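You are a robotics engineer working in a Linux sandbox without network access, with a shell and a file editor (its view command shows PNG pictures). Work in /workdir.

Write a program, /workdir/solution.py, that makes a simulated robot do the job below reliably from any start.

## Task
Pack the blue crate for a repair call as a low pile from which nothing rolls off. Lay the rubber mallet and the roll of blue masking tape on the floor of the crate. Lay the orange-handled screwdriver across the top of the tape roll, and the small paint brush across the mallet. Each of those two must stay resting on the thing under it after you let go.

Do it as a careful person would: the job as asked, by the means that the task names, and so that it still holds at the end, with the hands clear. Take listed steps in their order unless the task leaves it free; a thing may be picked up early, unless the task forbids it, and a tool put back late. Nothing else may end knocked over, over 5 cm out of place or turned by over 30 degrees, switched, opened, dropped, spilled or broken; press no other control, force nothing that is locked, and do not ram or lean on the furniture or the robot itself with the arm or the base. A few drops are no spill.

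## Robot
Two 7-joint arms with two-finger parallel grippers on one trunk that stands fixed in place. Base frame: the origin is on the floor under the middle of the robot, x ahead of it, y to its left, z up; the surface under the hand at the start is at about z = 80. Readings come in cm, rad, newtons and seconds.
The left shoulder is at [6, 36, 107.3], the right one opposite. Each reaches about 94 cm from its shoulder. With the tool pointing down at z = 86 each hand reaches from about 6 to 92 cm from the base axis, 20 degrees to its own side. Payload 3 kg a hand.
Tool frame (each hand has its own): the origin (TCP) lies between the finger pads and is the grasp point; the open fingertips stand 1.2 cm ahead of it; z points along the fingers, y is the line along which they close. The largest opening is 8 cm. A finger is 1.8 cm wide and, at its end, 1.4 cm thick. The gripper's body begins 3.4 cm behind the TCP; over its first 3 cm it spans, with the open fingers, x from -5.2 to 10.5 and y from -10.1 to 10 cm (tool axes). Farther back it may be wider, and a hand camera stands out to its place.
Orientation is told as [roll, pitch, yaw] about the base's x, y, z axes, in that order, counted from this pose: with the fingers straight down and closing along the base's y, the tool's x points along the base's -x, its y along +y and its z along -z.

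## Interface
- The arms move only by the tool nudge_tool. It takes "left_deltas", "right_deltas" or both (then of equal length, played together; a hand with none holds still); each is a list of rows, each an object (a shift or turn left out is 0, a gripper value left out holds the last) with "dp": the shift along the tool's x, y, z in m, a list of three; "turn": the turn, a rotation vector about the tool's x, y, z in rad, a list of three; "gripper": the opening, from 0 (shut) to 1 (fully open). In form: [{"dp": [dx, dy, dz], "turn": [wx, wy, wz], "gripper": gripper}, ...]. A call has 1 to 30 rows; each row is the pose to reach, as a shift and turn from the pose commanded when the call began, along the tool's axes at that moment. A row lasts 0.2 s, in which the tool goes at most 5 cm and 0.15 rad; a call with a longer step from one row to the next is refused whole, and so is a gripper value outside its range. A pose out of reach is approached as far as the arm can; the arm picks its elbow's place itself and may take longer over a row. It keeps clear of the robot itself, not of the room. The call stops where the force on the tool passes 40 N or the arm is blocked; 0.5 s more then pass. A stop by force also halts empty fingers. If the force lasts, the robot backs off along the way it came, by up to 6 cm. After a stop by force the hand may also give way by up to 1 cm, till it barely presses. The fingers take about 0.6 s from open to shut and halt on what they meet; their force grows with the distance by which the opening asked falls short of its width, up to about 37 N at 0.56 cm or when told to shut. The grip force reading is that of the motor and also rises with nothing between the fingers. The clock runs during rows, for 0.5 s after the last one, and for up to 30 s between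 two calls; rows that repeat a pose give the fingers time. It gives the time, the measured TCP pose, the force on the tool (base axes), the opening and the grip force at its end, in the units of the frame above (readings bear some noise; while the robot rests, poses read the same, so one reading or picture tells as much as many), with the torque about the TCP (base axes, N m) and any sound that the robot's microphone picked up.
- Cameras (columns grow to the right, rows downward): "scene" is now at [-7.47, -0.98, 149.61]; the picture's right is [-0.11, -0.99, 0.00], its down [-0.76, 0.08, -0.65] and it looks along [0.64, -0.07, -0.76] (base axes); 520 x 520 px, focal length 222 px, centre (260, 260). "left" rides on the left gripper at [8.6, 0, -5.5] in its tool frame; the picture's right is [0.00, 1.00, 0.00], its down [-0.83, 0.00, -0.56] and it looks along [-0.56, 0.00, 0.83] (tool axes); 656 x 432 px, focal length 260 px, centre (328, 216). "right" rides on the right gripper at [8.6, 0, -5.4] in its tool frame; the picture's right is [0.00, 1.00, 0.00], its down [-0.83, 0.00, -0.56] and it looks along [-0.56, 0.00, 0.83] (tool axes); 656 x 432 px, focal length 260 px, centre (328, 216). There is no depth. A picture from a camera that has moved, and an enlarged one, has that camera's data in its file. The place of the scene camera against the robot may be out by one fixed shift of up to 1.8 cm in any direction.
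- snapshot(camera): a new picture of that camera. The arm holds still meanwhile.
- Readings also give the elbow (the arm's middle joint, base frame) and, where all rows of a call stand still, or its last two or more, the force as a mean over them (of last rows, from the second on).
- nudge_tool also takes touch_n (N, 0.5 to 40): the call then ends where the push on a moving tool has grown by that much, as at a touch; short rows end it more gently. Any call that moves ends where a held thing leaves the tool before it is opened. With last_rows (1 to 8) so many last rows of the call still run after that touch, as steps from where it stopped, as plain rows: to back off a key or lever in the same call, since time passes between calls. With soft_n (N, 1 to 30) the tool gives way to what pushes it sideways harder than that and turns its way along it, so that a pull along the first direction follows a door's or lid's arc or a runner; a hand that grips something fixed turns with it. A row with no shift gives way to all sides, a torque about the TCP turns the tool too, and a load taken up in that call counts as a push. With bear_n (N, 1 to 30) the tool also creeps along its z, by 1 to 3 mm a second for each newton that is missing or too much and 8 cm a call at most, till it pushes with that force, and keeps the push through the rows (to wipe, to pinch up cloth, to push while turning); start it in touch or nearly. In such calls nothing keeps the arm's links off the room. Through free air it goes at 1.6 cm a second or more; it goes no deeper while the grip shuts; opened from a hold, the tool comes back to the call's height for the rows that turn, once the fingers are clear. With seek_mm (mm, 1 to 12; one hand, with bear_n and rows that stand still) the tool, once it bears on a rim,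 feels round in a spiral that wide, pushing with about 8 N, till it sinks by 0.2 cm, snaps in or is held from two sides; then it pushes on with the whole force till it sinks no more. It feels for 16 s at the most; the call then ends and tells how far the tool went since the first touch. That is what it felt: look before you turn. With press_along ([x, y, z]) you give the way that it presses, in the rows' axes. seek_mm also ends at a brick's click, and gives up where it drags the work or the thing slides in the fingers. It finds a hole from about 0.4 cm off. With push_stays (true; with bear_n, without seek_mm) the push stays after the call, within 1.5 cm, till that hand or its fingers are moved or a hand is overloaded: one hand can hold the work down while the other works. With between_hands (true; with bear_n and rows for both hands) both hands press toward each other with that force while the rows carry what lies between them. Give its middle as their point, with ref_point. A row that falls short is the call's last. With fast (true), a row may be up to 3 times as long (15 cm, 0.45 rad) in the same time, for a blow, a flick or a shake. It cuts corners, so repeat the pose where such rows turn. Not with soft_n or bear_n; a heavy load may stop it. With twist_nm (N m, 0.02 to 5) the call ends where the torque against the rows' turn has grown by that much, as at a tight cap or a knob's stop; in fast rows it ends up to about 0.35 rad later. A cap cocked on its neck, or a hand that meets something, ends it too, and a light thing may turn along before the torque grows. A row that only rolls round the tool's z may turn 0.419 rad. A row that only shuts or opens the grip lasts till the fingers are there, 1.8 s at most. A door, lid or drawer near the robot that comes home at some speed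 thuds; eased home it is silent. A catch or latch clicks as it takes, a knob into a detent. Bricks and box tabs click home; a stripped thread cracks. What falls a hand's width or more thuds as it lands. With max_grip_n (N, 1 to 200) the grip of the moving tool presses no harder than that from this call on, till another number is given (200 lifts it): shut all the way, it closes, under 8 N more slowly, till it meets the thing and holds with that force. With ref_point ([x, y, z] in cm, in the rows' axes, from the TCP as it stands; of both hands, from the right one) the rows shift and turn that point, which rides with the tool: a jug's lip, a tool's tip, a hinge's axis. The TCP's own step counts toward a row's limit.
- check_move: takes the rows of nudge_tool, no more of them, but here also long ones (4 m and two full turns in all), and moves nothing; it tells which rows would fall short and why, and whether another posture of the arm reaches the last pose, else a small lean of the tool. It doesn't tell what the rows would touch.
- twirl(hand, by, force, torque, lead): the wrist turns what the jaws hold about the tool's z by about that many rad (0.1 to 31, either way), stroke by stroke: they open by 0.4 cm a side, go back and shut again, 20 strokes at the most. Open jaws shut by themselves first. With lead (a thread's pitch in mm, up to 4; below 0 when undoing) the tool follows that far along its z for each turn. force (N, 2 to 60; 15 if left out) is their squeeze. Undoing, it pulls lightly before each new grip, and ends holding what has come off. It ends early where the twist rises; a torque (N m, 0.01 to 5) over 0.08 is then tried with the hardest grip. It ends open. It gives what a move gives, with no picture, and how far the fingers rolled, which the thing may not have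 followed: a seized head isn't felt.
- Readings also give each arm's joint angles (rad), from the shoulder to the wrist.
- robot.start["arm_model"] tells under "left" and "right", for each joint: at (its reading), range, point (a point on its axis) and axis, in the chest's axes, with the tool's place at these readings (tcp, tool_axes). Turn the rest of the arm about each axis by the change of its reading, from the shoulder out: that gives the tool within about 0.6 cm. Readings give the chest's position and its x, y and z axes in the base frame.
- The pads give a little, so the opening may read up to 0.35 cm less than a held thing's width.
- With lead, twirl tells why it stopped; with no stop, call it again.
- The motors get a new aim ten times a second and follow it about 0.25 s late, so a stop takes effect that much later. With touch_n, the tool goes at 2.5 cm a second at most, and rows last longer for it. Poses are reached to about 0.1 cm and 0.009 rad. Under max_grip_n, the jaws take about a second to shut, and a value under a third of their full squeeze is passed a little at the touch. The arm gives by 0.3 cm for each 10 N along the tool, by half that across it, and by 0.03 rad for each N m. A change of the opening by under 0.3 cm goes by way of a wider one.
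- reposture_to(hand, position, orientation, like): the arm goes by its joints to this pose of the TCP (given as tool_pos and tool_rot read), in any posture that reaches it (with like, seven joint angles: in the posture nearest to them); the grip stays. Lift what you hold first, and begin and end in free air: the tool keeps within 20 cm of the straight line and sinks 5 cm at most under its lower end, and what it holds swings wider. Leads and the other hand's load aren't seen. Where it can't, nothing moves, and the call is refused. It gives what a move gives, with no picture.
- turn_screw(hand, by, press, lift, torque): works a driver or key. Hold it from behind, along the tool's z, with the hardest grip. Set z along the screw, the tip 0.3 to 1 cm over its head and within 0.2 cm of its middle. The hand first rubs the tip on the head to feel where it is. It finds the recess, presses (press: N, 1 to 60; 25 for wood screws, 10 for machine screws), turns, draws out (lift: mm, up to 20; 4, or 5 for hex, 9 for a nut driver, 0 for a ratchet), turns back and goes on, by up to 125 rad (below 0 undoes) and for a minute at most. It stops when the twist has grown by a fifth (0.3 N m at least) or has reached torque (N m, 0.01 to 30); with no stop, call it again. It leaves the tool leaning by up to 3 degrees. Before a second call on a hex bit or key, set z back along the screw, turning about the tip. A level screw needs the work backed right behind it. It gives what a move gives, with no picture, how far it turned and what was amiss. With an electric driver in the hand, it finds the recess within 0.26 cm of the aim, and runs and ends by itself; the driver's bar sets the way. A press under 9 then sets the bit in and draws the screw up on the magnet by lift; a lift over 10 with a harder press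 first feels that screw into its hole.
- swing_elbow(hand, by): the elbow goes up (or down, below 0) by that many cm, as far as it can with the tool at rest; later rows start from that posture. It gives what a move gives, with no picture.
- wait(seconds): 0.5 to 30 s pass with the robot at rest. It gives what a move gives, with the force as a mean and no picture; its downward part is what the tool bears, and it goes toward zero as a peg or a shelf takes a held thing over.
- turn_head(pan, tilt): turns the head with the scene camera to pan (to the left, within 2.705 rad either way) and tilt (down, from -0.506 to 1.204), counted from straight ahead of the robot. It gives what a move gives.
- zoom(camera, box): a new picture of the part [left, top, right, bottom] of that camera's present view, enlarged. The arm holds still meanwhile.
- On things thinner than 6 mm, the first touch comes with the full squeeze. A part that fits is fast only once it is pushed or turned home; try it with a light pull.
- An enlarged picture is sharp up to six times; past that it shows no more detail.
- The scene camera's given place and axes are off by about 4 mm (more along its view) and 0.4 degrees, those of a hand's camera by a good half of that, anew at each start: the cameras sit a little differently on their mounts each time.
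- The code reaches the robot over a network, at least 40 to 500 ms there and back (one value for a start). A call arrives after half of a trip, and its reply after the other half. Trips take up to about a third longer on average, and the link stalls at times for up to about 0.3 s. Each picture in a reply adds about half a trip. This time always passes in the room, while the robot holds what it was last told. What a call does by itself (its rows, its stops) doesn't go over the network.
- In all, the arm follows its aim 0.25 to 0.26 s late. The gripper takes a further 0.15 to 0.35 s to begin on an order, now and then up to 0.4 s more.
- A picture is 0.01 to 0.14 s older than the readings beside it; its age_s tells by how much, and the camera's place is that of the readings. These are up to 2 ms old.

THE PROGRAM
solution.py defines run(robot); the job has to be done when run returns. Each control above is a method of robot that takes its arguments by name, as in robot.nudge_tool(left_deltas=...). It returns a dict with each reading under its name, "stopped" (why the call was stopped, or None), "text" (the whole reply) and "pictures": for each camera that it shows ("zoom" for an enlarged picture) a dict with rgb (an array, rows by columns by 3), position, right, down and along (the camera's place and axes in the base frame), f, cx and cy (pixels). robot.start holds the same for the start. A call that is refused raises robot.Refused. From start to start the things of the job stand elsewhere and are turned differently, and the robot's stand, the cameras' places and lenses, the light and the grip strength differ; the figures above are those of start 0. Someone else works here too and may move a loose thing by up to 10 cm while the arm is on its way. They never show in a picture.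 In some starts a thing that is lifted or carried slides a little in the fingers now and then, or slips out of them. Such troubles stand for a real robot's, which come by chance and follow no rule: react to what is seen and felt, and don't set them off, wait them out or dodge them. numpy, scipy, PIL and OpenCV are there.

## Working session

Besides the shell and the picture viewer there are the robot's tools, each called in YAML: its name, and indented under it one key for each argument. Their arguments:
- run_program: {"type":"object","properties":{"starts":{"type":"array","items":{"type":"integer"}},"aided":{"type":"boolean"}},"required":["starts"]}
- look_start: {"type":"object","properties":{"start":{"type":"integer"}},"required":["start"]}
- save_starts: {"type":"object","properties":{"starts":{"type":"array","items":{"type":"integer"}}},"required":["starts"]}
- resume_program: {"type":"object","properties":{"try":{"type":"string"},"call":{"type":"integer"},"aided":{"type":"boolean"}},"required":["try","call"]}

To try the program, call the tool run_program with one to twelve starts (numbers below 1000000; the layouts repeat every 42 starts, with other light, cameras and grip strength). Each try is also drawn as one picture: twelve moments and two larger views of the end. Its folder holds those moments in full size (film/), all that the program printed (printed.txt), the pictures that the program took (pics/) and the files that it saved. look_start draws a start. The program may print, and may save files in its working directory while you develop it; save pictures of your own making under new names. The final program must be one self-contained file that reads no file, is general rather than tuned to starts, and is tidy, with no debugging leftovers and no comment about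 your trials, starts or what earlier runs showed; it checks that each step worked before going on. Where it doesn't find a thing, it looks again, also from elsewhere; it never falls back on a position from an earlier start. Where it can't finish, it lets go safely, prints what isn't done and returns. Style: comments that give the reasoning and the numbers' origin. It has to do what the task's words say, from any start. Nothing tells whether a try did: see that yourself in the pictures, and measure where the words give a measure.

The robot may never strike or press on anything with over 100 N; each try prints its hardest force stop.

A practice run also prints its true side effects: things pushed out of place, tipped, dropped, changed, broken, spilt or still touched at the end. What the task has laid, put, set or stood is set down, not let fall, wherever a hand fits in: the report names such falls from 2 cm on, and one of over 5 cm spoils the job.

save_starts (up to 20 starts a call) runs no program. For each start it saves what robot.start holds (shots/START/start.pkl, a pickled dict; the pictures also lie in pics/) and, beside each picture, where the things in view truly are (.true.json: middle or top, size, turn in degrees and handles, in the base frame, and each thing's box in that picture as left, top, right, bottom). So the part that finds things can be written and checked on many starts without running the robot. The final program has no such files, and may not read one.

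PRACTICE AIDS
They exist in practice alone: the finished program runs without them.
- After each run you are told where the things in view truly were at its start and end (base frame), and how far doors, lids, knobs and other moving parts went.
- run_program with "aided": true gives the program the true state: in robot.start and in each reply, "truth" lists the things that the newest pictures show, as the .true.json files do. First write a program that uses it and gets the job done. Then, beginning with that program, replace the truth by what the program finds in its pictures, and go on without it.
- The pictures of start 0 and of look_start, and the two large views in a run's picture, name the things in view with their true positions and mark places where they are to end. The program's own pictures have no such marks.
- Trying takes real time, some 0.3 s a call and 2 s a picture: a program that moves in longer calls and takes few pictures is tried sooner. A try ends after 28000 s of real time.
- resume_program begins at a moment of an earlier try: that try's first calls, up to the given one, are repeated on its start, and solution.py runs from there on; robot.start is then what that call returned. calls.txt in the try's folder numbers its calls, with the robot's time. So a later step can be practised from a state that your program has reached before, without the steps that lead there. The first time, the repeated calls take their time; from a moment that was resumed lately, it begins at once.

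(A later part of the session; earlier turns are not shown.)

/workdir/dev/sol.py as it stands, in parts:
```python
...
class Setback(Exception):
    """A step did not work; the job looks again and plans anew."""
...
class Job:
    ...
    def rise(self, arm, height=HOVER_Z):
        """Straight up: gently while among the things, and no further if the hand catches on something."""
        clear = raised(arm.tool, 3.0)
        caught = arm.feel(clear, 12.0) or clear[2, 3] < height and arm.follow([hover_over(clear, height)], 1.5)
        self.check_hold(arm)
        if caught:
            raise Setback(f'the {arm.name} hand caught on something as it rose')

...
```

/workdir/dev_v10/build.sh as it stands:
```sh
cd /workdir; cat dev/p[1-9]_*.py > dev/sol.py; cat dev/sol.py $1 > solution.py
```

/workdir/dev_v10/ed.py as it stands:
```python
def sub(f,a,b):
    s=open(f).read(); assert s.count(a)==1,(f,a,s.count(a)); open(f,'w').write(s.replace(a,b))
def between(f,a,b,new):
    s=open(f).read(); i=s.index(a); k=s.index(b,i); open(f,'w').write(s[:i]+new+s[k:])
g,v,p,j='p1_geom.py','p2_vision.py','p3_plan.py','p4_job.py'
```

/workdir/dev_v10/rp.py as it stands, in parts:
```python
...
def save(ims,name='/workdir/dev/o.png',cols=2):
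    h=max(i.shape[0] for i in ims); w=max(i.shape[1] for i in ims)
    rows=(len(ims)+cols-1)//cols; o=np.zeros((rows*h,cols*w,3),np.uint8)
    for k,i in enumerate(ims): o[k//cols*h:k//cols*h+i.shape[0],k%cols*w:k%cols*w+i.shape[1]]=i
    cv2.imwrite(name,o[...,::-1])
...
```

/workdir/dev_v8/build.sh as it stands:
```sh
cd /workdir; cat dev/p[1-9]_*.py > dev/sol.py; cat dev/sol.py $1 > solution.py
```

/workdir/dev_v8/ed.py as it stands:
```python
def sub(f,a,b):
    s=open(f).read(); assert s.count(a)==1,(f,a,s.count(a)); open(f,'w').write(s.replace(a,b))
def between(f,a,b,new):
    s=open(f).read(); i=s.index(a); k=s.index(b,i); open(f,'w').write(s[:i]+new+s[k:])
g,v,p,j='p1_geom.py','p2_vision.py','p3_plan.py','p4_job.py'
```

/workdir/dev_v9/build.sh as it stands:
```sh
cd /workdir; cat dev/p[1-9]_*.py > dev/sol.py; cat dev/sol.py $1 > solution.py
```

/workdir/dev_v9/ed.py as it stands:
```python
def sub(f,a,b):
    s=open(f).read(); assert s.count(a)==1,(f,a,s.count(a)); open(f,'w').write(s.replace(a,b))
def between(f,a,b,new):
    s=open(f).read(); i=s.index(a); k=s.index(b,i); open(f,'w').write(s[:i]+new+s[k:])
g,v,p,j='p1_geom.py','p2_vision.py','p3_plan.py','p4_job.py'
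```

```bash
cd /workdir; sed -n 331,760p dev/p4_job.py
```

```text
    def failure(self, tool, reason):
        """A setback that is put down to this tool pose."""
        self.room.failures.append(tool)
        return Setback(reason)

    def come_down(self, arm, thing, tool, opening):
        """Bring the hand to 5 cm over a tool pose planned for the thing, looking on the way.

        Returns the small level move that the looks call for.
        """
        planned = thing.pose
        hover = hover_over(raised(tool, 6.0))
        self.travel(arm, hover)
        arm.grip(opening)
        for close in (False, True):
            view = arm.look()
            if not self.track([view], thing):
                self.refuted[thing].append(thing.pose)
                thing.pose = None
                raise self.failure(tool, f'the {thing.name} is not where it was')  # or a wall hides it from here
            change = thing.moved_from(planned)
            turned = abs(yaw_of(change)) > 0.15 or abs(tilt_of(thing.pose) - tilt_of(planned)) > 0.35
            if turned or gap(thing.pose, planned) > 2.0 or abs((thing.pose - planned)[2, 3]) > 0.8:
                raise Setback(f'the {thing.name} lies elsewhere now')
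            cost = self.room.hand_cost(arm.side, (change @ tool)[None], opening, self.room.others(thing), slack=1.0)
            if cost[0] >= IMPOSSIBLE:
                raise self.failure(tool, f'there is less room for the hand at the {thing.name} than it seemed')
            if not close and (arm.follow([change @ hover]) or arm.feel(raised(change @ tool, 5.0))):
                raise self.failure(tool, f'the hand touched something over the {thing.name}')
        return change

    def pick(self, arm, thing, plan):
        change = self.come_down(arm, thing, plan.tool, plan.opening)
        tool = change @ plan.tool
        if arm.feel(raised(tool, 3.5)) or arm.feel(tool, 3.0, 0.35):
            if arm.tool[2, 3] > tool[2, 3] + 3.0:
                raise self.failure(tool, f'the hand touched something on its way down to the {thing.name}')
            arm.follow([raised(arm.tool, 0.2)])  # the fingertips met what it lies on
        arm.grip(0.0)
        arm.width = plan.width
        if not arm.holding():
            arm.grip(plan.opening)
            raise self.failure(tool, f'the fingers missed the {thing.name}')
        self.laid.discard(thing)
        higher = max(0.0, arm.tool[2, 3] - tool[2, 3] - 0.5)  # than it seemed, since it was caught all the same
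        arm.thing, arm.width, arm.tries = thing, arm.opening, 0
        arm.held = inverse(raised(change @ plan.gripped, higher)) @ arm.tool

    def aim(self, arm, goals, costs, loyalty):
        """The tool's and the held thing's pose at the best of the goals."""
        cost, tool, goal = self.room.places(arm.side, arm.thing, goals, costs, arm.held[None], arm.width,
                                            slack=0.7, now=arm.tool, loyalty=loyalty)
        if cost[0] >= IMPOSSIBLE:
            raise Setback(f'the {arm.thing.name} cannot be put there as it is held')
        return tool[0], goal[0]

    def put(self, arm, goals_now, final):
        """Carry the held thing to the best of the goals, lower it until it bears, and let go."""
        thing, room = arm.thing, self.room
        support = thing.support if final else None
        self.rise(arm, height=0.0)
        self.see_held(arm, arm.look())  # it must not hang lower than reckoned as it crosses the rim
        tool, goal = self.aim(arm, *goals_now(), loyalty=0.5)
        for _ in range(3):
            self.carry(arm, tool)
            view = arm.look()
            self.see_held(arm, view)
            self.see_below(view, support)
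            tool, goal = self.aim(arm, *goals_now(), loyalty=3.0)
            if gap(tool, arm.tool) < 2.0 and angle_between(tool, arm.tool) < 0.12:
                break
        else:
            raise Setback(f'the {thing.name} does not stay still in the fingers')
        # If it sits otherwise in the fingers than it seems it touches early; that will do for a stop.
        leeway = 1.5 if final else 4.0
        if arm.follow([hover_over(tool, arm.tool[2, 3])]) or arm.feel(raised(tool, leeway + 1.0)):
            self.check_hold(arm)
            raise self.failure(tool, f'the {thing.name} or the hand touched something on the way down')
        view = arm.look()
        self.see_held(arm, view)
        goal = self.see_below(view, support) @ goal
        self.touch_down(arm, goal, leeway)
        thing.pose = arm.tool @ inverse(arm.held)
        if support is room.mallet:
            self.balance(arm)
        arm.let_go()
        thing.pose = pose(*thing.pose[:3, 3], yaw_of(thing.pose), pitch_of(thing.pose))

    def see_below(self, view, support):
        """Look at the support past the held thing; returns the small move by which it was off."""
        if support is None:
            return np.eye(4)
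        before = support.pose
        fit = refine([self.unexplained(view, support)], support, before, before, (0.5, 0.5, 0.05, 0.01, 0.01, 0.03))
        if fit.quality < 0.25 and fit.share > 0.4:
            support.pose = None
            raise Setback(f'the {support.name} is not where it was laid')
        support.pose = fit.pose
        return support.moved_from(before)

    def touch_down(self, arm, goal, leeway):
        """Lower the held thing onto its goal, in rows so short that it meets it with a few newtons."""
        thing, tool = arm.thing, goal @ arm.held
        early = arm.feel(raised(tool, 1.2)) and arm.tool[2, 3] > tool[2, 3] + leeway
        touched = not early and arm.feel(raised(tool, -leeway), thing.touch_n, 0.06 * thing.touch_n)
        self.check_hold(arm)
        if not touched:
            raise self.failure(tool, f'the {thing.name} did not come down where it should')

    def balance(self, arm):
        """With the brush touching the shaft both are at one depth, so the camera's own error cancels:
        measure where the shaft crosses under it, and slide it until that is its centre of mass."""
        brush, mallet = arm.thing, self.room.mallet
        for _ in range(4):
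            view = arm.look()
            self.see_below(view, mallet)
            height = apply(mallet.pose, [(crossing(brush.pose, mallet.pose)[1], 0, BRUSH_RISE)])[0, 2]
            guess = raised(brush.pose, height - brush.pose[2, 3])
            brush.pose = refine([view], brush, guess, guess, (0.5, 0.3, 0.03, 0.03, 0.1, 0.04)).pose
            error = self.balance_point - crossing(brush.pose, mallet.pose)[0]
            if abs(error) < 0.08:
                return
            shift = -np.clip(error, -1.0, 1.0) * brush.pose[:3, 0] * [1, 1, 0]
            arm.follow([shifted(arm.tool, shift)])
            brush.pose = shifted(brush.pose, shift)

    def drag(self, arm, stop):
        """Slide the held thing over the surface to the stop, or until it meets something, and let go."""
        thing = arm.thing
        arm.feel(raised(stop @ arm.held, 0.1), 12.0)
        thing.pose = arm.tool @ inverse(arm.held)
        arm.let_go()

    def stroke(self, arm, thing, plan):
        change = self.come_down(arm, thing, plan.start, 0.0)
        start, end = change @ plan.start, change @ plan.end
        if arm.feel(raised(start, 3.0)):
            raise self.failure(start, f'the hand touched something over the {thing.name}')
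        pressing = arm.feel(raised(start, -0.2), 2.0, 0.2)
        end[2, 3] += arm.tool[2, 3] - start[2, 3]
        if pressing:
            arm.follow([end], 0.35, bear_n=thing.stroke_n, press_along=(-arm.tool[2, :3]).tolist())
        else:
            arm.feel(end, 15.0, 0.4)
        thing.pose = change @ plan.result

    def haul(self, arm, plan):
        """Slide the crate slowly, so that the pile in it stays, and see where it has got to."""
        room = self.room
        self.travel(arm, hover_over(plan.start))
        arm.grip(0.0)
        if arm.feel(plan.start):
            raise self.failure(plan.start, 'the fingertips touched the rim')
        slack = 1.2 * unit(plan.shift)  # between the fingertips and the wall
        arm.feel(shifted(plan.start, plan.shift + slack), 25.0)
        room.move_crate(shifted(room.crate, ((arm.tool - plan.start)[:3, 3] - slack) * [1, 1, 0]))
        arm.follow([shifted(arm.tool, -slack)])
        self.rise(arm)
        arm.grip(8.0)
        view = self.look_down(arm, room.crate)
        self.recheck_crate(view)
        self.recheck(filter(room.holds, room.things), [view])

    def look_back(self, arm, thing):
        """Rise from the thing just left, and see how it lies."""
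        self.rise(arm)
        arm.grip(8.0)
        views = [arm.look()]
        if self.room.holds(thing):  # a second view, from the side, shows heights and slopes
            views.append(self.look_down(arm, thing.pose))
            self.recheck_crate(views[-1])
        elif tilt_of(arm.tool) > 0.3:  # a leaning hand looks past it
            views = [self.look_down(arm, thing.pose)]
        beside = [other for other in self.room.known(but=thing) if other not in self.laid and apart(thing, other) < 2.0]
        self.recheck((*beside, thing), views)  # it may have pushed its neighbours along

    # ---- the whole

    def goals(self, thing):
        """Where the thing may end, and by how much each place is worse than the best."""
        goals, costs = goals_for(self.room, thing, self.mirror, self.laid)
        return goals, costs - (costs.min() if costs.min() < IMPOSSIBLE else 0.0)

    def in_place(self, thing):
        room, where = self.room, thing.pose
        if thing not in self.laid or not room.holds(thing) or thing.support and not room.holds(thing.support):
            return False
        if thing.support and where[2, 3] < FLOOR_Z + 2.2:
            return False
        if thing is room.screwdriver:
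            # It stays with the tape's middle under x = -5.2 to -1.5; from 0.33 rad on its tip is on the floor.
            x, y, _ = apply(inverse(pose(*where[:3, 3], yaw_of(where))), [room.tape.pose[:3, 3]])[0]
            return -6.0 < x < -0.7 and abs(y) < 2.0 and -0.12 < pitch_of(where) < 0.28
        if thing is room.brush:  # from 0.4 rad on an end rests on the floor
            on_brush, on_mallet = crossing(where, room.mallet.pose)
            level = abs(pitch_of(where)) < 0.3 or self.layings[thing] >= 4
            return abs(on_brush - thing.balance) < 2.0 and -6.0 < on_mallet < 8.0 and level
        # Far off its plan it would leave too little room for the rest, unless its load is on it already.
        later = self.laid.intersection(room.things[room.things.index(thing) + 1:])
        astray = thing.astray(floor_goal(room, thing, self.mirror))
        good_enough = any(other.support is thing for other in later) or self.layings[thing] >= 3
        return room.lies_flat(thing, where) and (astray < (3.5 if later else 2.0) or good_enough)

    def undone(self):
        return [thing for thing in self.room.things if not self.in_place(thing)]

    def crate_aside(self):
        """It may end 5 cm out of place; 1 cm of that is kept for the error of seeing."""
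        return self.home is not None and gap(self.home, self.room.crate) > 4.0

    def next_move(self):
        """The thing to move next, and how: the first that is not in place, but before it any that lies
        astray in the crate, and before that whatever blocks it. The crate goes back as soon as it can."""
        room, undone = self.room, self.undone()
        if self.crate_aside() and self.sake not in undone:
            back = plan_haul(room, (self.home - room.crate)[:3, 3])
            if cost_of(back) < IMPOSSIBLE:
                return self.sake, back
            if not undone:
                raise Unfinished('the crate cannot be pulled back')
        thing = ([thing for thing in undone if room.holds(thing)] or undone[:1])[-1]

        def plan():
            return plan_move(room, thing, *self.goals(thing), ready=thing is undone[0])

        move = plan()
        other = blocker(room, thing, move, plan)
        if other is not None:
            other = next((load for load in self.laid if load.support is other and load is not thing), other)
            aside = plan_stopover(room, other, *self.goals(other), room.stops(other, avoiding=thing))
            if cost_of(aside) < IMPOSSIBLE:
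                return other, aside
        move = plan_making_room(room, thing, move, plan, self.home) or move
        if move is None:
            thing.pose = None  # it may lie otherwise than it seemed
            raise Setback(f'the {thing.name} lies where neither hand can get at it')
        return thing, move

    def advance(self):
        """Make one move toward the finished pile, and see what came of it."""
        thing, plan = self.next_move()
        arm = self.take_arm(plan.side)
        if isinstance(plan, Haul):
            self.sake = thing
            self.haul(arm, plan)
            return
        before = thing.pose
        self.handled.add(thing)
        if isinstance(plan, Stroke):
            self.stroke(arm, thing, plan)
        else:
            self.pick(arm, thing, plan)
            if plan.stop is None:
                self.put(arm, lambda: self.goals(thing), final=True)
                self.laid.add(thing)
                self.layings[thing] += 1
            elif plan.firm:
                self.put(arm, lambda: (plan.stop[None], np.zeros(1)), final=False)
            else:
                self.drag(arm, plan.stop)
        self.look_back(arm, thing)
        if thing.pose is None:
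            raise Setback(f'the {thing.name} is not where it was left')
        unmoved = thing.astray(before) < 1.0 and tilt_of(thing.pose) > tilt_of(before) - 0.2
        if unmoved and isinstance(plan, Stroke):
            raise self.failure(plan.start, f'the {thing.name} did not follow the stroke')
        if unmoved and plan.stop is not None:
            raise self.failure(plan.tool, f'the {thing.name} lies as it did before')
        if thing is self.room.brush and thing in self.laid and abs(pitch_of(thing.pose)) > 0.3:
            self.balance_point += 0.2 * np.sign(pitch_of(thing.pose))  # the shaft must go toward the end that sank

    def put_aside(self, arm):
        """Put the held thing down on a free spot."""
        thing, room = arm.thing, self.room
        thing.pose = arm.tool @ inverse(arm.held)
        stops = room.stops(thing)
        costs = 0.05 * gap(stops, arm.tool) + 3.0 * (room.surface(stops) > TABLE_Z) + room.edge_cost(thing, stops)
        self.put(arm, lambda: (stops, costs), final=False)
        self.look_back(arm, thing)

    def shed(self, arm):
        """The last resort, as for a thing that has swung and hangs: lower it right here until it bears."""
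        arm.feel(raised(arm.tool, TABLE_Z - arm.tool[2, 3]))
        arm.thing.pose = None
        arm.let_go()

    def free_hands(self):
        """After a setback: put down what is held, and rise."""
        for arm in self.arms.values():
            if arm.thing is not None:
                arm.tries += 1
                if arm.tries <= 2:
                    self.put_aside(arm)
                else:
                    self.shed(arm)
            if arm.tool[2, 3] < HOVER_Z - 1.0:
                self.rise(arm)

    def inspect(self):
        """A last look at the whole pile, from two sides."""
        arm = self.take_arm(-1)
        views = [self.look_down(arm, self.room.crate, turn) for turn in (1.2, 0.0)]
        self.recheck_crate(views[-1])
        self.recheck(self.room.things, views)

    def done(self):
        return not self.undone() and not self.crate_aside()

    def pack(self):
        self.survey()
        room, failures, uncalibrated = self.room, 0, list(SIDES)
        for _ in range(MOST_MOVES):
            try:
                self.free_hands()
                while uncalibrated:
                    self.calibrate(self.take_arm(uncalibrated.pop()))
                if len(room.failures) > failures:  # the crate may no longer stand where it was seen
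                    failures = len(room.failures)
                    self.recheck_crate(self.look_down(self.take_arm(self.side), room.crate))
                for thing in room.things:
                    if thing.pose is None:
                        self.find(thing)
                if not self.laid:
                    self.mirror = best_mirror(room)
                if not self.done():
                    self.advance()
                if self.done():
                    self.inspect()
                    if self.done():
                        return
            except Setback as setback:
                print(f'Trying again: {setback}.')
        raise Unfinished('too many setbacks')

    def leave(self):
        """Set down whatever is still held, and take both hands clear."""
        for arm in self.arms.values():
            try:
                if arm.thing is not None:
                    self.shed(arm)
                self.park(arm)
            except (Setback, self.robot.Refused) as reason:
                print(f'The {arm.name} arm stays where it is: {reason}.')


def crossing(brush, mallet):
    """Where the two long axes cross, seen from above: as x of the brush and as x of the mallet."""
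    return np.linalg.lstsq(np.c_[brush[:2, 0], -mallet[:2, 0]], mallet[:2, 3] - brush[:2, 3], rcond=None)[0]


def run(robot):
    job = Job(robot)
    try:
        job.pack()
        print('Packed: mallet and tape on the floor of the crate, screwdriver on the tape, brush on the mallet.')
    except (Unfinished, Setback, robot.Refused) as reason:
        left = [thing.name for thing in job.undone()] + (['crate'] if job.crate_aside() else [])
        print(f"Not finished: {reason}. Not in place: {', '.join(left)}.")
    finally:
        job.leave()
```

```bash
cd /workdir; cp solution.py dev/solution_clean_040.py; cat > solution.py <<'EOF'
def run(robot):
    print('START', robot.start.get('stopped'), '|', robot.start.get('text', '')[:700])
    for k in range(3):
        rows = [{'dp': [0, 0, -0.005 * (i + 1)]} for i in range(6)]
        r = robot.nudge_tool(left_deltas=rows, touch_n=12.0)
        print(k, repr(r['stopped']), r['left_tool_pos'], r['left_opening'], r['left_wrist_force'], r['left_gripper_force'], r['time_s'])
        print('   ', r['text'][:300].replace('\n', ' / '))
EOF
```

```text
(no output)
```

resume_program:
  try: "040_start129"
  call: 56

```text
start 129: the program ran to its end; ended at 115 s after 3 calls; force stops 0; side effects: none; picture: runs/041_start129/film.png
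truly, at the start (base frame, cm): rubber mallet middle [72.2, 17.9, 82.9], turned 4.0 degrees; blue crate top [67.5, -10.1, 80.6], turned 162.0 degrees; masking tape middle [55.5, 33.8, 81.2], turned 2.0 degrees; cross screwdriver middle [86.5, -40.5, 81.5], turned -23.0 degrees; paint brush middle [66.6, -48.7, 80.6], turned -64.0 degrees; blue crate middle [67.5, -10.1, 87.5], turned 162.0 degrees
truly, at the end (base frame, cm): rubber mallet middle [69.2, -6.2, 83.5], turned -38.0 degrees; blue crate top [67.5, -10.1, 80.6], turned 162.0 degrees; masking tape middle [55.6, 33.3, 81.2], turned 8.0 degrees; cross screwdriver middle [86.5, -40.5, 81.5], turned -23.0 degrees; paint brush middle [66.6, -48.7, 80.6], turned -64.0 degrees; blue crate middle [67.5, -10.1, 87.5], turned 162.0 degrees
START None | time_s: 110.5
left_tool_pos: [59.31, 30.94, 81.53]
left_tool_rot: [-0.003, 0.005, -2.19]
left_wrist_force: [0.3, 0.0, 0.0]
left_mean force: [0.03, 0.07, 0.0]
left_wrist_torque: [-0.01, -0.07, -0.01]
left_opening: 1.73
left_gripper_force: 31.1
left_joint angles: [-0.166, 0.428, 0.239, 2.262, -0.232, 0.475, -1.929]
left_elbow: [26.42, 37.47, 132.61]
right_tool_pos: [36.06, -57.74, 113.93]
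right_tool_rot: [-0.005, -0.002, -0.005]
right_wrist_force: [0.7, 0.2, 0.7]
right_mean force: [0.32, -0.13, 0.1]
right_wrist_torque: [0.01, -0.01, -0.01]
right_opening: 8.0
right_gripper_force: 0.0
right_joint angles: [-0.454, -0.604, -0.143, 2.466, -0.089, 1.271, -0.539]
right_elbow: [-4.77, -32.05, 137.85]

0 None [59.3, 30.99, 84.52] 0.0 [-0.9, -0.2, 0.2] 24.0 112.3
    time_s: 112.3 / left_tool_pos: [59.3, 30.99, 84.52] / left_tool_rot: [-0.005, 0.007, -2.19] / left_wrist_force: [-0.9, -0.2, 0.2] / left_wrist_torque: [0.0, -0.03, 0.0] / left_opening: 0.0 / left_gripper_force: 24.0 / left_joint angles: [-0.187, 0.354, 0.269, 2.271, -0.197, 0.536, -1.955] / left_elbow: [24.36, 37.0
1 'stopped in row 2 (left hand): the held thing left the tool; the commanded pose is now the measured one' [59.29, 30.95, 84.56] 0.0 [-0.4, -0.2, 0.2] 24.3 113.2
    time_s: 113.2 / left_tool_pos: [59.29, 30.95, 84.56] / left_tool_rot: [-0.003, 0.007, -2.19] / left_wrist_force: [-0.4, -0.2, 0.2] / left_wrist_torque: [0.01, -0.02, -0.01] / left_opening: 0.0 / left_gripper_force: 24.3 / left_joint angles: [-0.187, 0.354, 0.269, 2.271, -0.197, 0.536, -1.955] / left_elbow: [24.36, 
2 None [59.33, 30.92, 87.55] 0.0 [0.5, -0.3, 0.9] 24.5 115.0
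    time_s: 115.0 / left_tool_pos: [59.33, 30.92, 87.55] / left_tool_rot: [-0.005, 0.007, -2.19] / left_wrist_force: [0.5, -0.3, 0.9] / left_wrist_torque: [-0.03, -0.01, -0.05] / left_opening: 0.0 / left_gripper_force: 24.5 / left_joint angles: [-0.202, 0.286, 0.293, 2.272, -0.159, 0.602, -1.983] / left_elbow: [22.92,
```

```bash
cd /workdir; cp dev/solution_clean_040.py solution.py; wc -l solution.py
```

```text
1951 solution.py
```

```bash
cd /workdir/dev && python - <<'EOF'
from ed import *
sub(j, "raise Setback(f'the {arm.name} hand caught on something as it rose')", "raise Setback(f'the {arm.name} hand was stopped as it rose')")
EOF
bash build.sh; cd ..; diff solution.py dev/solution_clean_040.py
```

```text
1400c1400
<             raise Setback(f'the {arm.name} hand was stopped as it rose')
---
>             raise Setback(f'the {arm.name} hand caught on something as it rose')
```

run_program:
  starts: [132,133,134,135,136,137,138,139,140,141,142,143]

```text
start 132: the program ran to its end; ended at 888 s after 416 calls; force stops 0; side effects: none; picture: runs/042_start132/film.png
truly, at the start (base frame, cm): rubber mallet middle [70.8, 18.5, 82.9], turned -178.0 degrees; blue crate top [68.7, -12.9, 80.6], turned -83.0 degrees; masking tape middle [78.3, 33.0, 81.2], turned -89.0 degrees; cross screwdriver middle [97.0, -43.8, 81.5], turned 78.0 degrees; paint brush middle [81.9, -48.4, 80.6], turned 156.0 degrees; blue crate middle [68.7, -12.9, 87.5], turned -83.0 degrees
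truly, at the end (base frame, cm): rubber mallet middle [72.6, -12.7, 83.5], turned -106.0 degrees; blue crate top [68.7, -12.9, 80.6], turned -83.0 degrees; masking tape middle [65.6, -5.5, 81.8], turned -86.0 degrees; cross screwdriver middle [67.7, -3.1, 84.1], turned 50.0 degrees; paint brush middle [72.3, -16.9, 84.1], turned 165.0 degrees
Trying again: the mallet slipped out of the fingers.
Trying again: there is less room for the hand at the screwdriver than it seemed.
Trying again: the screwdriver slipped out of the fingers.
Trying again: the screwdriver slipped out of the fingers.
Trying again: the screwdriver slipped out of the fingers.
Trying again: the screwdriver slipped out of the fingers.
Trying again: the brush slipped out of the fingers.
Packed: mallet and tape on the floor of the crate, screwdriver on the tape, brush on the mallet.

start 133: the program ran to its end; ended at 307 s after 133 calls; force stops 0; side effects: none; picture: runs/042_start133/film.png
truly, at the start (base frame, cm): rubber mallet middle [71.0, 13.7, 82.9], turned -180.0 degrees; blue crate top [81.0, -15.8, 80.6], turned 82.0 degrees; masking tape middle [61.2, 29.1, 81.2], turned 76.0 degrees; cross screwdriver middle [79.7, -46.1, 81.5], turned 14.0 degrees; paint brush middle [58.8, -49.9, 80.6], turned 39.0 degrees; blue crate middle [81.0, -15.8, 87.5], turned 82.0 degrees
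truly, at the end (base frame, cm): rubber mallet middle [76.8, -15.2, 83.5], turned -76.0 degrees; masking tape middle [84.6, -8.1, 81.8], turned 91.0 degrees; cross screwdriver middle [87.5, -5.7, 84.0], turned 39.0 degrees; paint brush middle [77.9, -18.3, 84.3], turned -167.0 degrees
Packed: mallet and tape on the floor of the crate, screwdriver on the tape, brush on the mallet.

start 134: the program ran to its end; ended at 312 s after 149 calls; force stops 0; side effects: none; picture: runs/042_start134/film.png
truly, at the start (base frame, cm): rubber mallet middle [66.8, 20.0, 82.9], turned -180.0 degrees; blue crate top [74.0, -11.2, 80.6], turned 119.0 degrees; masking tape middle [66.8, 32.0, 81.2], turned 90.0 degrees; cross screwdriver middle [75.8, -42.7, 81.5], turned -21.0 degrees; paint brush middle [51.9, -48.2, 80.6], turned -70.0 degrees; blue crate middle [74.0, -11.2, 87.5], turned 119.0 degrees
truly, at the end (base frame, cm): rubber mallet middle [77.3, -9.4, 83.5], turned -82.0 degrees; blue crate top [74.0, -11.2, 80.6], turned 119.0 degrees; masking tape middle [67.9, -5.5, 81.8], turned 88.0 degrees; cross screwdriver middle [67.8, -8.5, 84.1], turned -88.0 degrees; paint brush middle [77.5, -12.6, 84.3], turned 8.0 degrees
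Packed: mallet and tape on the floor of the crate, screwdriver on the tape, brush on the mallet.

start 135: the program ran to its end; ended at 1586 s after 552 calls; force stops 0; side effects: none; picture: runs/042_start135/film.png
truly, at the start (base frame, cm): rubber mallet middle [82.3, 25.3, 82.9], turned -97.0 degrees; blue crate top [76.1, -23.3, 80.6], turned -1.0 degrees; masking tape middle [59.3, 10.1, 81.2], turned -9.0 degrees; cross screwdriver middle [91.7, -51.9, 81.5], turned -178.0 degrees; paint brush middle [71.5, -49.6, 80.6], turned -20.0 degrees; blue crate middle [76.1, -23.3, 87.5], turned -1.0 degrees; wound stator middle [104.4, 11.0, 100.9], turned 88.0 degrees; wound stator middle [104.3, 15.4, 97.2], turned -180.0 degrees; wound stator middle [104.5, 6.6, 104.6], turned 91.0 degrees; wound stator middle [104.4, 19.8, 93.5], turned 180.0 degrees; wound stator middle [104.5, 2.2, 108.3], turned 179.0 degrees
truly, at the end (base frame, cm): rubber mallet middle [74.7, -18.3, 83.5], turned -23.0 degrees; blue crate top [74.8, -22.7, 80.6], turned -2.0 degrees; masking tape middle [66.2, -24.7, 81.8], turned -40.0 degrees; cross screwdriver middle [64.4, -21.9, 84.0], turned 131.0 degrees; paint brush middle [77.1, -19.7, 84.3], turned 69.0 degrees
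Trying again: the screwdriver lies elsewhere now.
Trying again: there is less room for the hand at the screwdriver than it seemed.
Packed: mallet and tape on the floor of the crate, screwdriver on the tape, brush on the mallet.

start 136: the program ran to its end; ended at 324 s after 158 calls; force stops 0; side effects: none; picture: runs/042_start136/film.png
truly, at the start (base frame, cm): rubber mallet middle [76.0, 15.1, 82.9], turned -180.0 degrees; blue crate top [66.7, -17.1, 80.6], turned 178.0 degrees; masking tape middle [93.3, 30.5, 81.2], turned 117.0 degrees; cross screwdriver middle [69.0, -40.4, 81.5], turned 3.0 degrees; paint brush middle [58.6, -51.8, 80.6], turned 166.0 degrees; blue crate middle [66.7, -17.1, 87.5], turned 178.0 degrees
truly, at the end (base frame, cm): rubber mallet middle [66.9, -20.8, 83.5], turned 19.0 degrees; blue crate top [66.7, -17.1, 80.6], turned 178.0 degrees; masking tape middle [59.1, -14.3, 81.8], turned 3.0 degrees; cross screwdriver middle [61.8, -12.0, 84.0], turned 43.0 degrees; paint brush middle [70.3, -20.0, 84.4], turned 109.0 degrees
Trying again: the tape slipped out of the fingers.
Packed: mallet and tape on the floor of the crate, screwdriver on the tape, brush on the mallet.

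start 137: the program ran to its end; ended at 408 s after 193 calls; force stops 0; side effects: none; picture: runs/042_start137/film.png
truly, at the start (base frame, cm): rubber mallet middle [82.6, 26.3, 82.9], turned -180.0 degrees; blue crate top [71.0, -5.6, 80.6], turned -110.0 degrees; masking tape middle [68.2, 39.4, 81.2], turned -88.0 degrees; cross screwdriver middle [85.4, -43.5, 81.5], turned 42.0 degrees; paint brush middle [61.7, -46.4, 80.6], turned 170.0 degrees; blue crate middle [71.0, -5.6, 87.5], turned -110.0 degrees
truly, at the end (base frame, cm): rubber mallet middle [74.6, -7.0, 83.5], turned -133.0 degrees; blue crate top [71.0, -5.6, 80.6], turned -110.0 degrees; masking tape middle [71.3, 2.8, 81.8], turned -130.0 degrees; cross screwdriver middle [74.5, 4.3, 84.0], turned 23.0 degrees; paint brush middle [72.0, -10.2, 84.4], turned 140.0 degrees
Trying again: the mallet slipped out of the fingers.
Trying again: the mallet lies elsewhere now.
Packed: mallet and tape on the floor of the crate, screwdriver on the tape, brush on the mallet.

start 138: the program ran to its end; ended at 268 s after 132 calls; force stops 0; side effects: none; picture: runs/042_start138/film.png
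truly, at the start (base frame, cm): rubber mallet middle [81.9, 20.0, 82.9], turned -180.0 degrees; blue crate top [72.1, -10.4, 80.6], turned 7.0 degrees; masking tape middle [83.1, 33.0, 81.2], turned 173.0 degrees; cross screwdriver middle [78.9, -40.8, 81.5], turned -114.0 degrees; paint brush middle [61.9, -46.7, 80.6], turned -172.0 degrees; blue crate middle [72.1, -10.4, 87.5], turned 7.0 degrees
truly, at the end (base frame, cm): rubber mallet middle [71.8, -6.6, 83.5], turned -15.0 degrees; blue crate top [72.1, -10.4, 80.6], turned 7.0 degrees; masking tape middle [64.5, -13.9, 81.8], turned 172.0 degrees; cross screwdriver middle [67.5, -15.0, 84.1], turned -23.0 degrees; paint brush middle [74.9, -7.1, 84.3], turned -102.0 degrees
Packed: mallet and tape on the floor of the crate, screwdriver on the tape, brush on the mallet.

start 139: the program ran to its end; ended at 416 s after 180 calls; force stops 0; side effects: none; picture: runs/042_start139/film.png
truly, at the start (base frame, cm): rubber mallet middle [80.4, 20.0, 82.9], turned -180.0 degrees; blue crate top [66.7, -9.0, 80.6], turned 0.0 degrees; masking tape middle [80.4, 32.0, 81.2], turned 90.0 degrees; cross screwdriver middle [93.1, -26.6, 81.5], turned 100.0 degrees; paint brush middle [56.6, -35.6, 80.6], turned -45.0 degrees; blue crate middle [66.7, -9.0, 87.5], turned 0.0 degrees
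truly, at the end (base frame, cm): rubber mallet middle [66.4, -5.1, 83.5], turned -159.0 degrees; blue crate top [66.7, -9.0, 80.6], turned 0.0 degrees; masking tape middle [74.6, -11.5, 81.8], turned 89.0 degrees; cross screwdriver middle [76.1, -14.7, 83.3], turned -56.0 degrees; paint brush middle [62.4, -5.9, 84.2], turned -68.0 degrees
Packed: mallet and tape on the floor of the crate, screwdriver on the tape, brush on the mallet.

start 140: the program ran to its end; ended at 403 s after 202 calls; force stops 0; side effects: none; picture: runs/042_start140/film.png
truly, at the start (base frame, cm): rubber mallet middle [81.3, 21.8, 82.9], turned 176.0 degrees; masking tape middle [92.6, 37.6, 81.2], turned -5.0 degrees; cross screwdriver middle [94.0, -42.3, 81.5], turned 8.0 degrees; paint brush middle [58.1, -45.1, 80.6], turned 28.0 degrees; blue crate middle [78.6, -12.7, 87.5], turned -102.0 degrees
truly, at the end (base frame, cm): rubber mallet middle [74.6, -11.1, 83.5], turned 57.0 degrees; blue crate top [78.6, -12.7, 80.6], turned -102.0 degrees; masking tape middle [79.3, -21.0, 81.8], turned -117.0 degrees; cross screwdriver middle [81.2, -24.5, 84.0], turned -62.0 degrees; paint brush middle [76.2, -8.3, 84.3], turned -33.0 degrees
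Packed: mallet and tape on the floor of the crate, screwdriver on the tape, brush on the mallet.

start 141: the program ran to its end; ended at 326 s after 153 calls; force stops 0; side effects: none; picture: runs/042_start141/film.png
truly, at the start (base frame, cm): rubber mallet middle [66.0, 20.0, 82.9], turned -180.0 degrees; blue crate top [69.2, -11.3, 80.6], turned -78.0 degrees; masking tape middle [60.7, 32.6, 81.2], turned -86.0 degrees; cross screwdriver middle [75.6, -41.1, 81.5], turned 175.0 degrees; paint brush middle [55.2, -43.7, 80.6], turned 75.0 degrees; blue crate middle [69.2, -11.3, 87.5], turned -78.0 degrees
truly, at the end (base frame, cm): rubber mallet middle [72.7, -10.5, 83.5], turned 123.0 degrees; blue crate top [69.2, -11.3, 80.6], turned -78.0 degrees; masking tape middle [68.4, -19.6, 81.8], turned -77.0 degrees; cross screwdriver middle [66.0, -17.4, 84.1], turned 134.0 degrees; paint brush middle [70.7, -8.1, 84.3], turned 32.0 degrees
Trying again: the tape slipped out of the fingers.
Packed: mallet and tape on the floor of the crate, screwdriver on the tape, brush on the mallet.

start 142: the program ran to its end; ended at 508 s after 212 calls; force stops 0; side effects: none; picture: runs/042_start142/film.png
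truly, at the start (base frame, cm): rubber mallet middle [69.1, 16.1, 82.9], turned 175.0 degrees; blue crate top [72.4, -10.3, 80.6], turned 169.0 degrees; masking tape middle [80.5, 33.3, 81.2], turned 7.0 degrees; cross screwdriver middle [89.6, -43.1, 81.5], turned 79.0 degrees; paint brush middle [58.2, -41.4, 80.6], turned 110.0 degrees; blue crate middle [72.4, -10.3, 87.5], turned 169.0 degrees
truly, at the end (base frame, cm): rubber mallet middle [73.3, -6.4, 83.5], turned -32.0 degrees; blue crate top [72.4, -10.3, 80.6], turned 169.0 degrees; masking tape middle [64.2, -11.0, 81.8], turned 6.0 degrees; cross screwdriver middle [62.6, -8.0, 84.0], turned 120.0 degrees; paint brush middle [75.9, -8.3, 84.3], turned 59.0 degrees
Trying again: the mallet slipped out of the fingers.
Trying again: the right hand was stopped as it rose.
Trying again: the mallet slipped out of the fingers.
Trying again: the right hand was stopped as it rose.
Trying again: the tape did not come down where it should.
Packed: mallet and tape on the floor of the crate, screwdriver on the tape, brush on the mallet.

start 143: the program ran to its end; ended at 373 s after 173 calls; force stops 0; side effects: none; picture: runs/042_start143/film.png
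truly, at the start (base frame, cm): rubber mallet middle [75.6, 19.6, 82.9], turned -2.0 degrees; blue crate top [73.4, -11.6, 80.6], turned 22.0 degrees; masking tape middle [61.4, 38.5, 81.2], turned 177.0 degrees; cross screwdriver middle [96.3, -43.6, 81.5], turned -176.0 degrees; paint brush middle [65.9, -42.1, 80.6], turned -111.0 degrees; blue crate middle [73.4, -11.6, 87.5], turned 22.0 degrees
truly, at the end (base frame, cm): rubber mallet middle [72.8, -7.8, 83.5], turned 1.0 degrees; blue crate top [73.4, -11.6, 80.6], turned 21.0 degrees; masking tape middle [66.9, -17.2, 81.8], turned 171.0 degrees; cross screwdriver middle [64.2, -15.7, 84.1], turned 151.0 degrees; paint brush middle [76.0, -7.4, 84.3], turned -88.0 degrees
Packed: mallet and tape on the floor of the crate, screwdriver on the tape, brush on the mallet.
```

View /workdir/runs/042_start132/film.png

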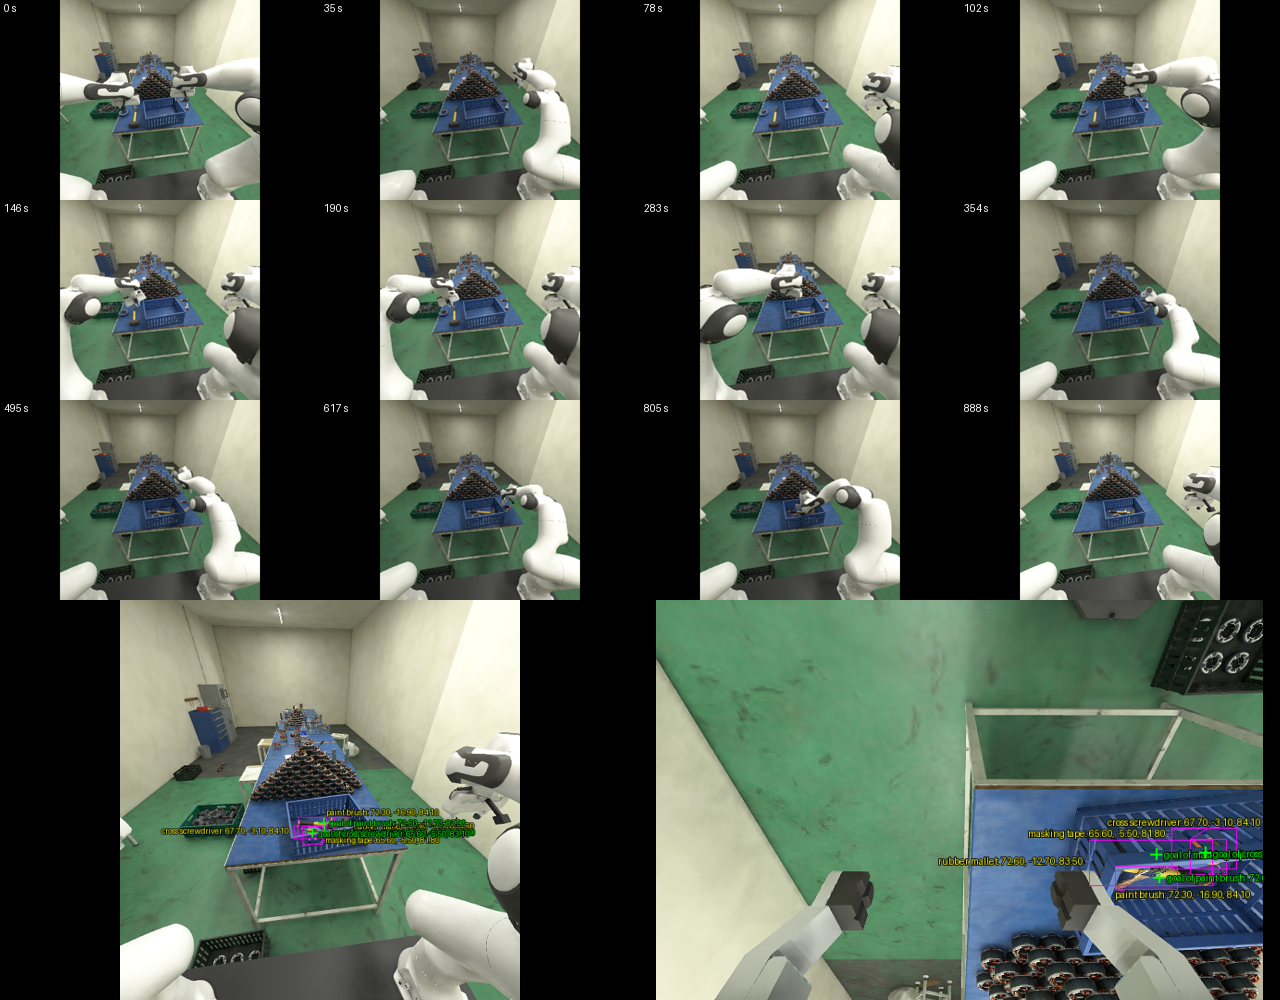

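View /workdir/runs/042_start135/film.png

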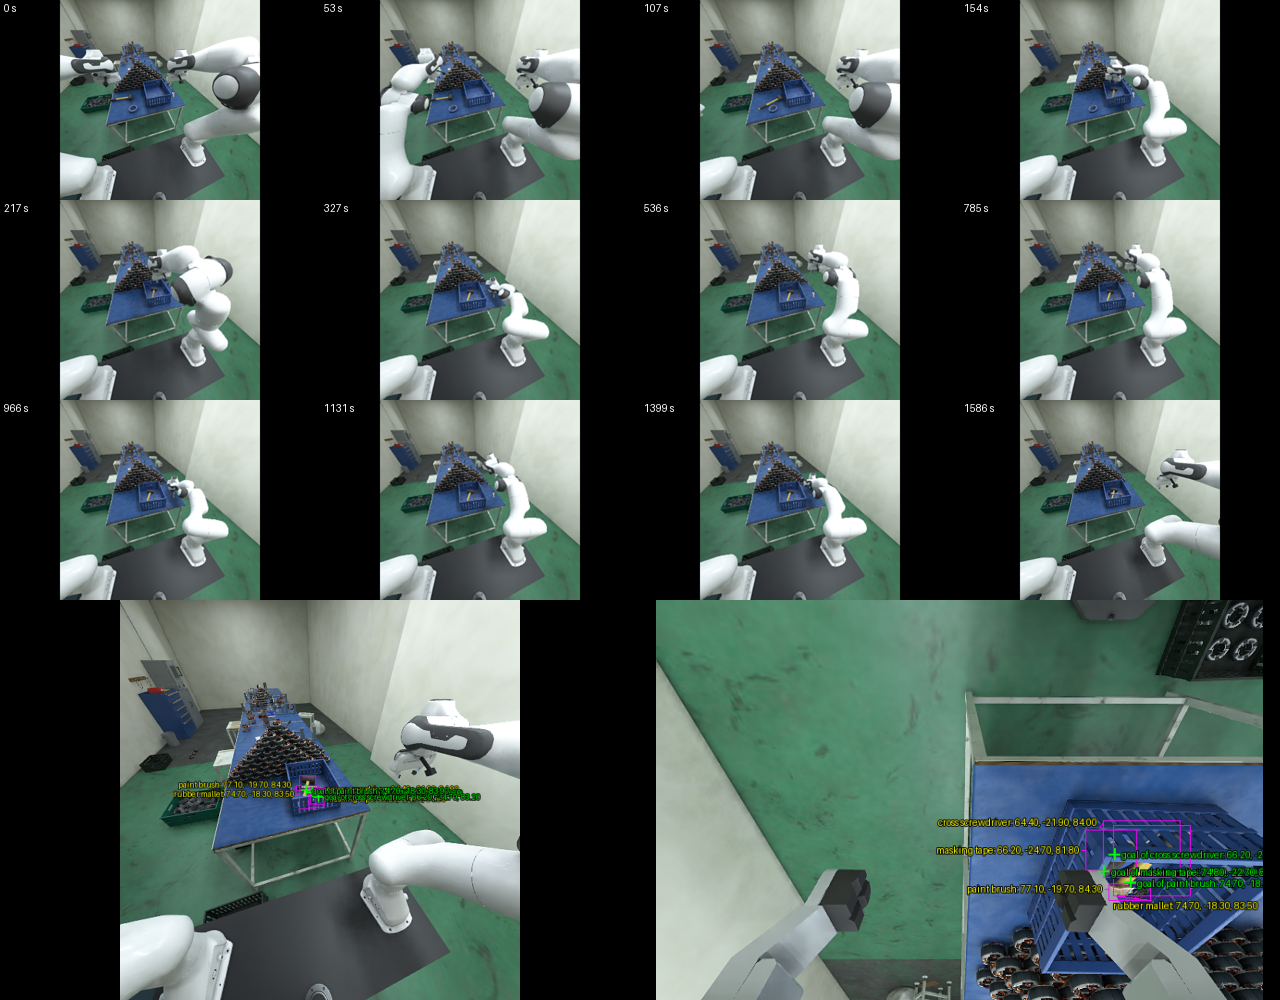

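```bash
cd /workdir; ls runs/042_start139/pics | tail -12; ls runs/042_start132/pics | grep png | tr '\n' ' '; ls dev | tr '\n' ' '
```

```text
199_right.json
199_right.png
201_right.json
201_right.png
207_right.json
207_right.png
209_right.json
209_right.png
211_right.json
211_right.png
213_right.json
213_right.png
000_left.png 000_right.png 000_scene.png 003_left.png 007_right.png 011_right.png 014_right.png 016_right.png 019_right.png 023_left.png 025_left.png 028_left.png 034_right.png 039_left.png 043_left.png 049_right.png 054_right.png 058_right.png 062_right.png 067_right.png 071_right.png 077_left.png 080_left.png 086_left.png 093_right.png 098_right.png 105_left.png 108_left.png 114_left.png 116_left.png 120_left.png 127_left.png 130_left.png 133_left.png 137_left.png 142_left.png 144_left.png 148_left.png 155_left.png 158_left.png 164_right.png 167_right.png 173_right.png 175_right.png 178_right.png 186_right.png 189_right.png 193_right.png 200_right.png 204_right.png 208_right.png 210_right.png 215_right.png 218_right.png 226_right.png 229_right.png 232_right.png 236_right.png 243_right.png 245_right.png 250_right.png 253_right.png 261_right.png 264_right.png 267_right.png 271_right.png 276_right.png 280_right.png 283_right.png 286_right.png 290_right.png 295_right.png 299_right.png 302_right.png 305_right.png 309_right.png 314_right.png 319_right.png 322_right.png 325_right.png 329_right.png 334_right.png 338_right.png 341_right.png 344_right.png 347_right.png 350_right.png 354_right.png 359_right.png 361_right.png 364_right.png 372_right.png 374_right.png 377_right.png 380_right.png 385_right.png 390_right.png 395_right.png 399_right.png 402_right.png 407_right.png 409_right.png 413_right.png 416_right.png 418_right.png 420_right.png 422_right.png 428_right.png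 430_right.png 434_right.png 437_right.png 443_right.png 445_right.png 448_right.png 451_right.png 453_right.png 458_right.png 460_right.png 463_right.png 465_right.png NOTES.md base.py build.sh cal.pkl cfg.py data.py drop.py e1.py e10.py e11.py e2.py e3.py e4.py e5.py e6.py e7.py e8.py e9.py ed.py exp.py fuzz.py hook.py layout.py m.png m_scene.png mont.py o.png p1_geom.py p2_vision.py p3_plan.py p4_job.py rp.py slips.py sol.py solution_clean_040.py summ.py t1.py t10.py t11.py t12.py t13.py t14.py t15.py t16.py t17.py t18.py t19.py t2.py t20.py t21.py t22.py t23.py t24.py t25.py t26.py t27.py t28.py t29.py t3.py t30.py t31.py t32.py t33.py t34.py t35.py t36.py t37.py t38.py t39.py t4.py t40.py t41.py t42.py t43.py t5.py t6.py t7.py t8.py t9.py util.py viz.py x1.py 
```

```bash
cd /workdir; cat dev/mont.py | head -30; python - <<'EOF'
from PIL import Image, ImageDraw
import glob,os
def mont(run, nums, out, cols=5, w=328):
    ims=[]
    for n in nums:
        f=glob.glob(f'runs/{run}/pics/{n:03d}_*.png')[0]
        im=Image.open(f).convert('RGB').resize((w,int(w*432/656)))
        ImageDraw.Draw(im).text((4,4),os.path.basename(f),fill=(255,255,0))
        ims.append(im)
    h=ims[0].size[1]
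    M=Image.new('RGB',(cols*w,((len(ims)+cols-1)//cols)*h))
    for i,im in enumerate(ims): M.paste(im,((i%cols)*w,(i//cols)*h))
    M.save(out)
def nums(run,a,b): return [n for n in sorted(int(os.path.basename(f)[:3]) for f in glob.glob(f'runs/{run}/pics/*.png')) if a<=n<=b]
mont('042_start132',nums('042_start132',164,354),'dev/m132.png',cols=6,w=300)
mont('042_start139',[211,213],'dev/m139.png',cols=2,w=656)
print(nums('042_start135',0,2000))
EOF
```

```text
import sys,numpy as np
from PIL import Image, ImageDraw
def mont(files,out,cols,crop=None,scale=1.0,labels=None):
    ims=[]
    for k,f in enumerate(files):
        im=Image.open(f).convert('RGB') if isinstance(f,str) else Image.fromarray(f)
        if crop: im=im.crop(crop)
        im=im.resize((int(im.width*scale),int(im.height*scale)),Image.LANCZOS)
        ImageDraw.Draw(im).text((3,3),labels[k] if labels else (f[-30:] if isinstance(f,str) else str(k)),fill=(255,255,0))
        ims.append(im)
    w=max(i.width for i in ims);h=max(i.height for i in ims)
    rows=(len(ims)+cols-1)//cols
    M=Image.new('RGB',(w*cols,h*rows))
    for k,im in enumerate(ims): M.paste(im,((k%cols)*w,(k//cols)*h))
    M.save(out)
[0, 0, 0, 3, 7, 11, 14, 16, 19, 23, 25, 28, 32, 36, 42, 45, 48, 57, 65, 69, 75, 77, 81, 90, 92, 97, 101, 107, 109, 113, 121, 124, 129, 132, 148, 154, 157, 165, 169, 174, 177, 185, 189, 193, 197, 204, 208, 212, 216, 223, 227, 231, 234, 240, 245, 248, 255, 259, 263, 266, 274, 277, 282, 285, 292, 296, 300, 303, 311, 313, 317, 320, 328, 331, 335, 338, 346, 348, 352, 355, 363, 366, 370, 373, 381, 383, 387, 390, 398, 400, 403, 406, 413, 415, 420, 423, 430, 433, 436, 439, 447, 449, 453, 456, 463, 467, 470, 473, 480, 482, 486, 489, 497, 499, 502, 505, 512, 514, 517, 520, 526, 528, 531, 538, 543, 546, 551, 553, 557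, 564, 566, 577, 580, 583, 588, 590, 594, 597, 599, 604, 606, 608, 610]
```

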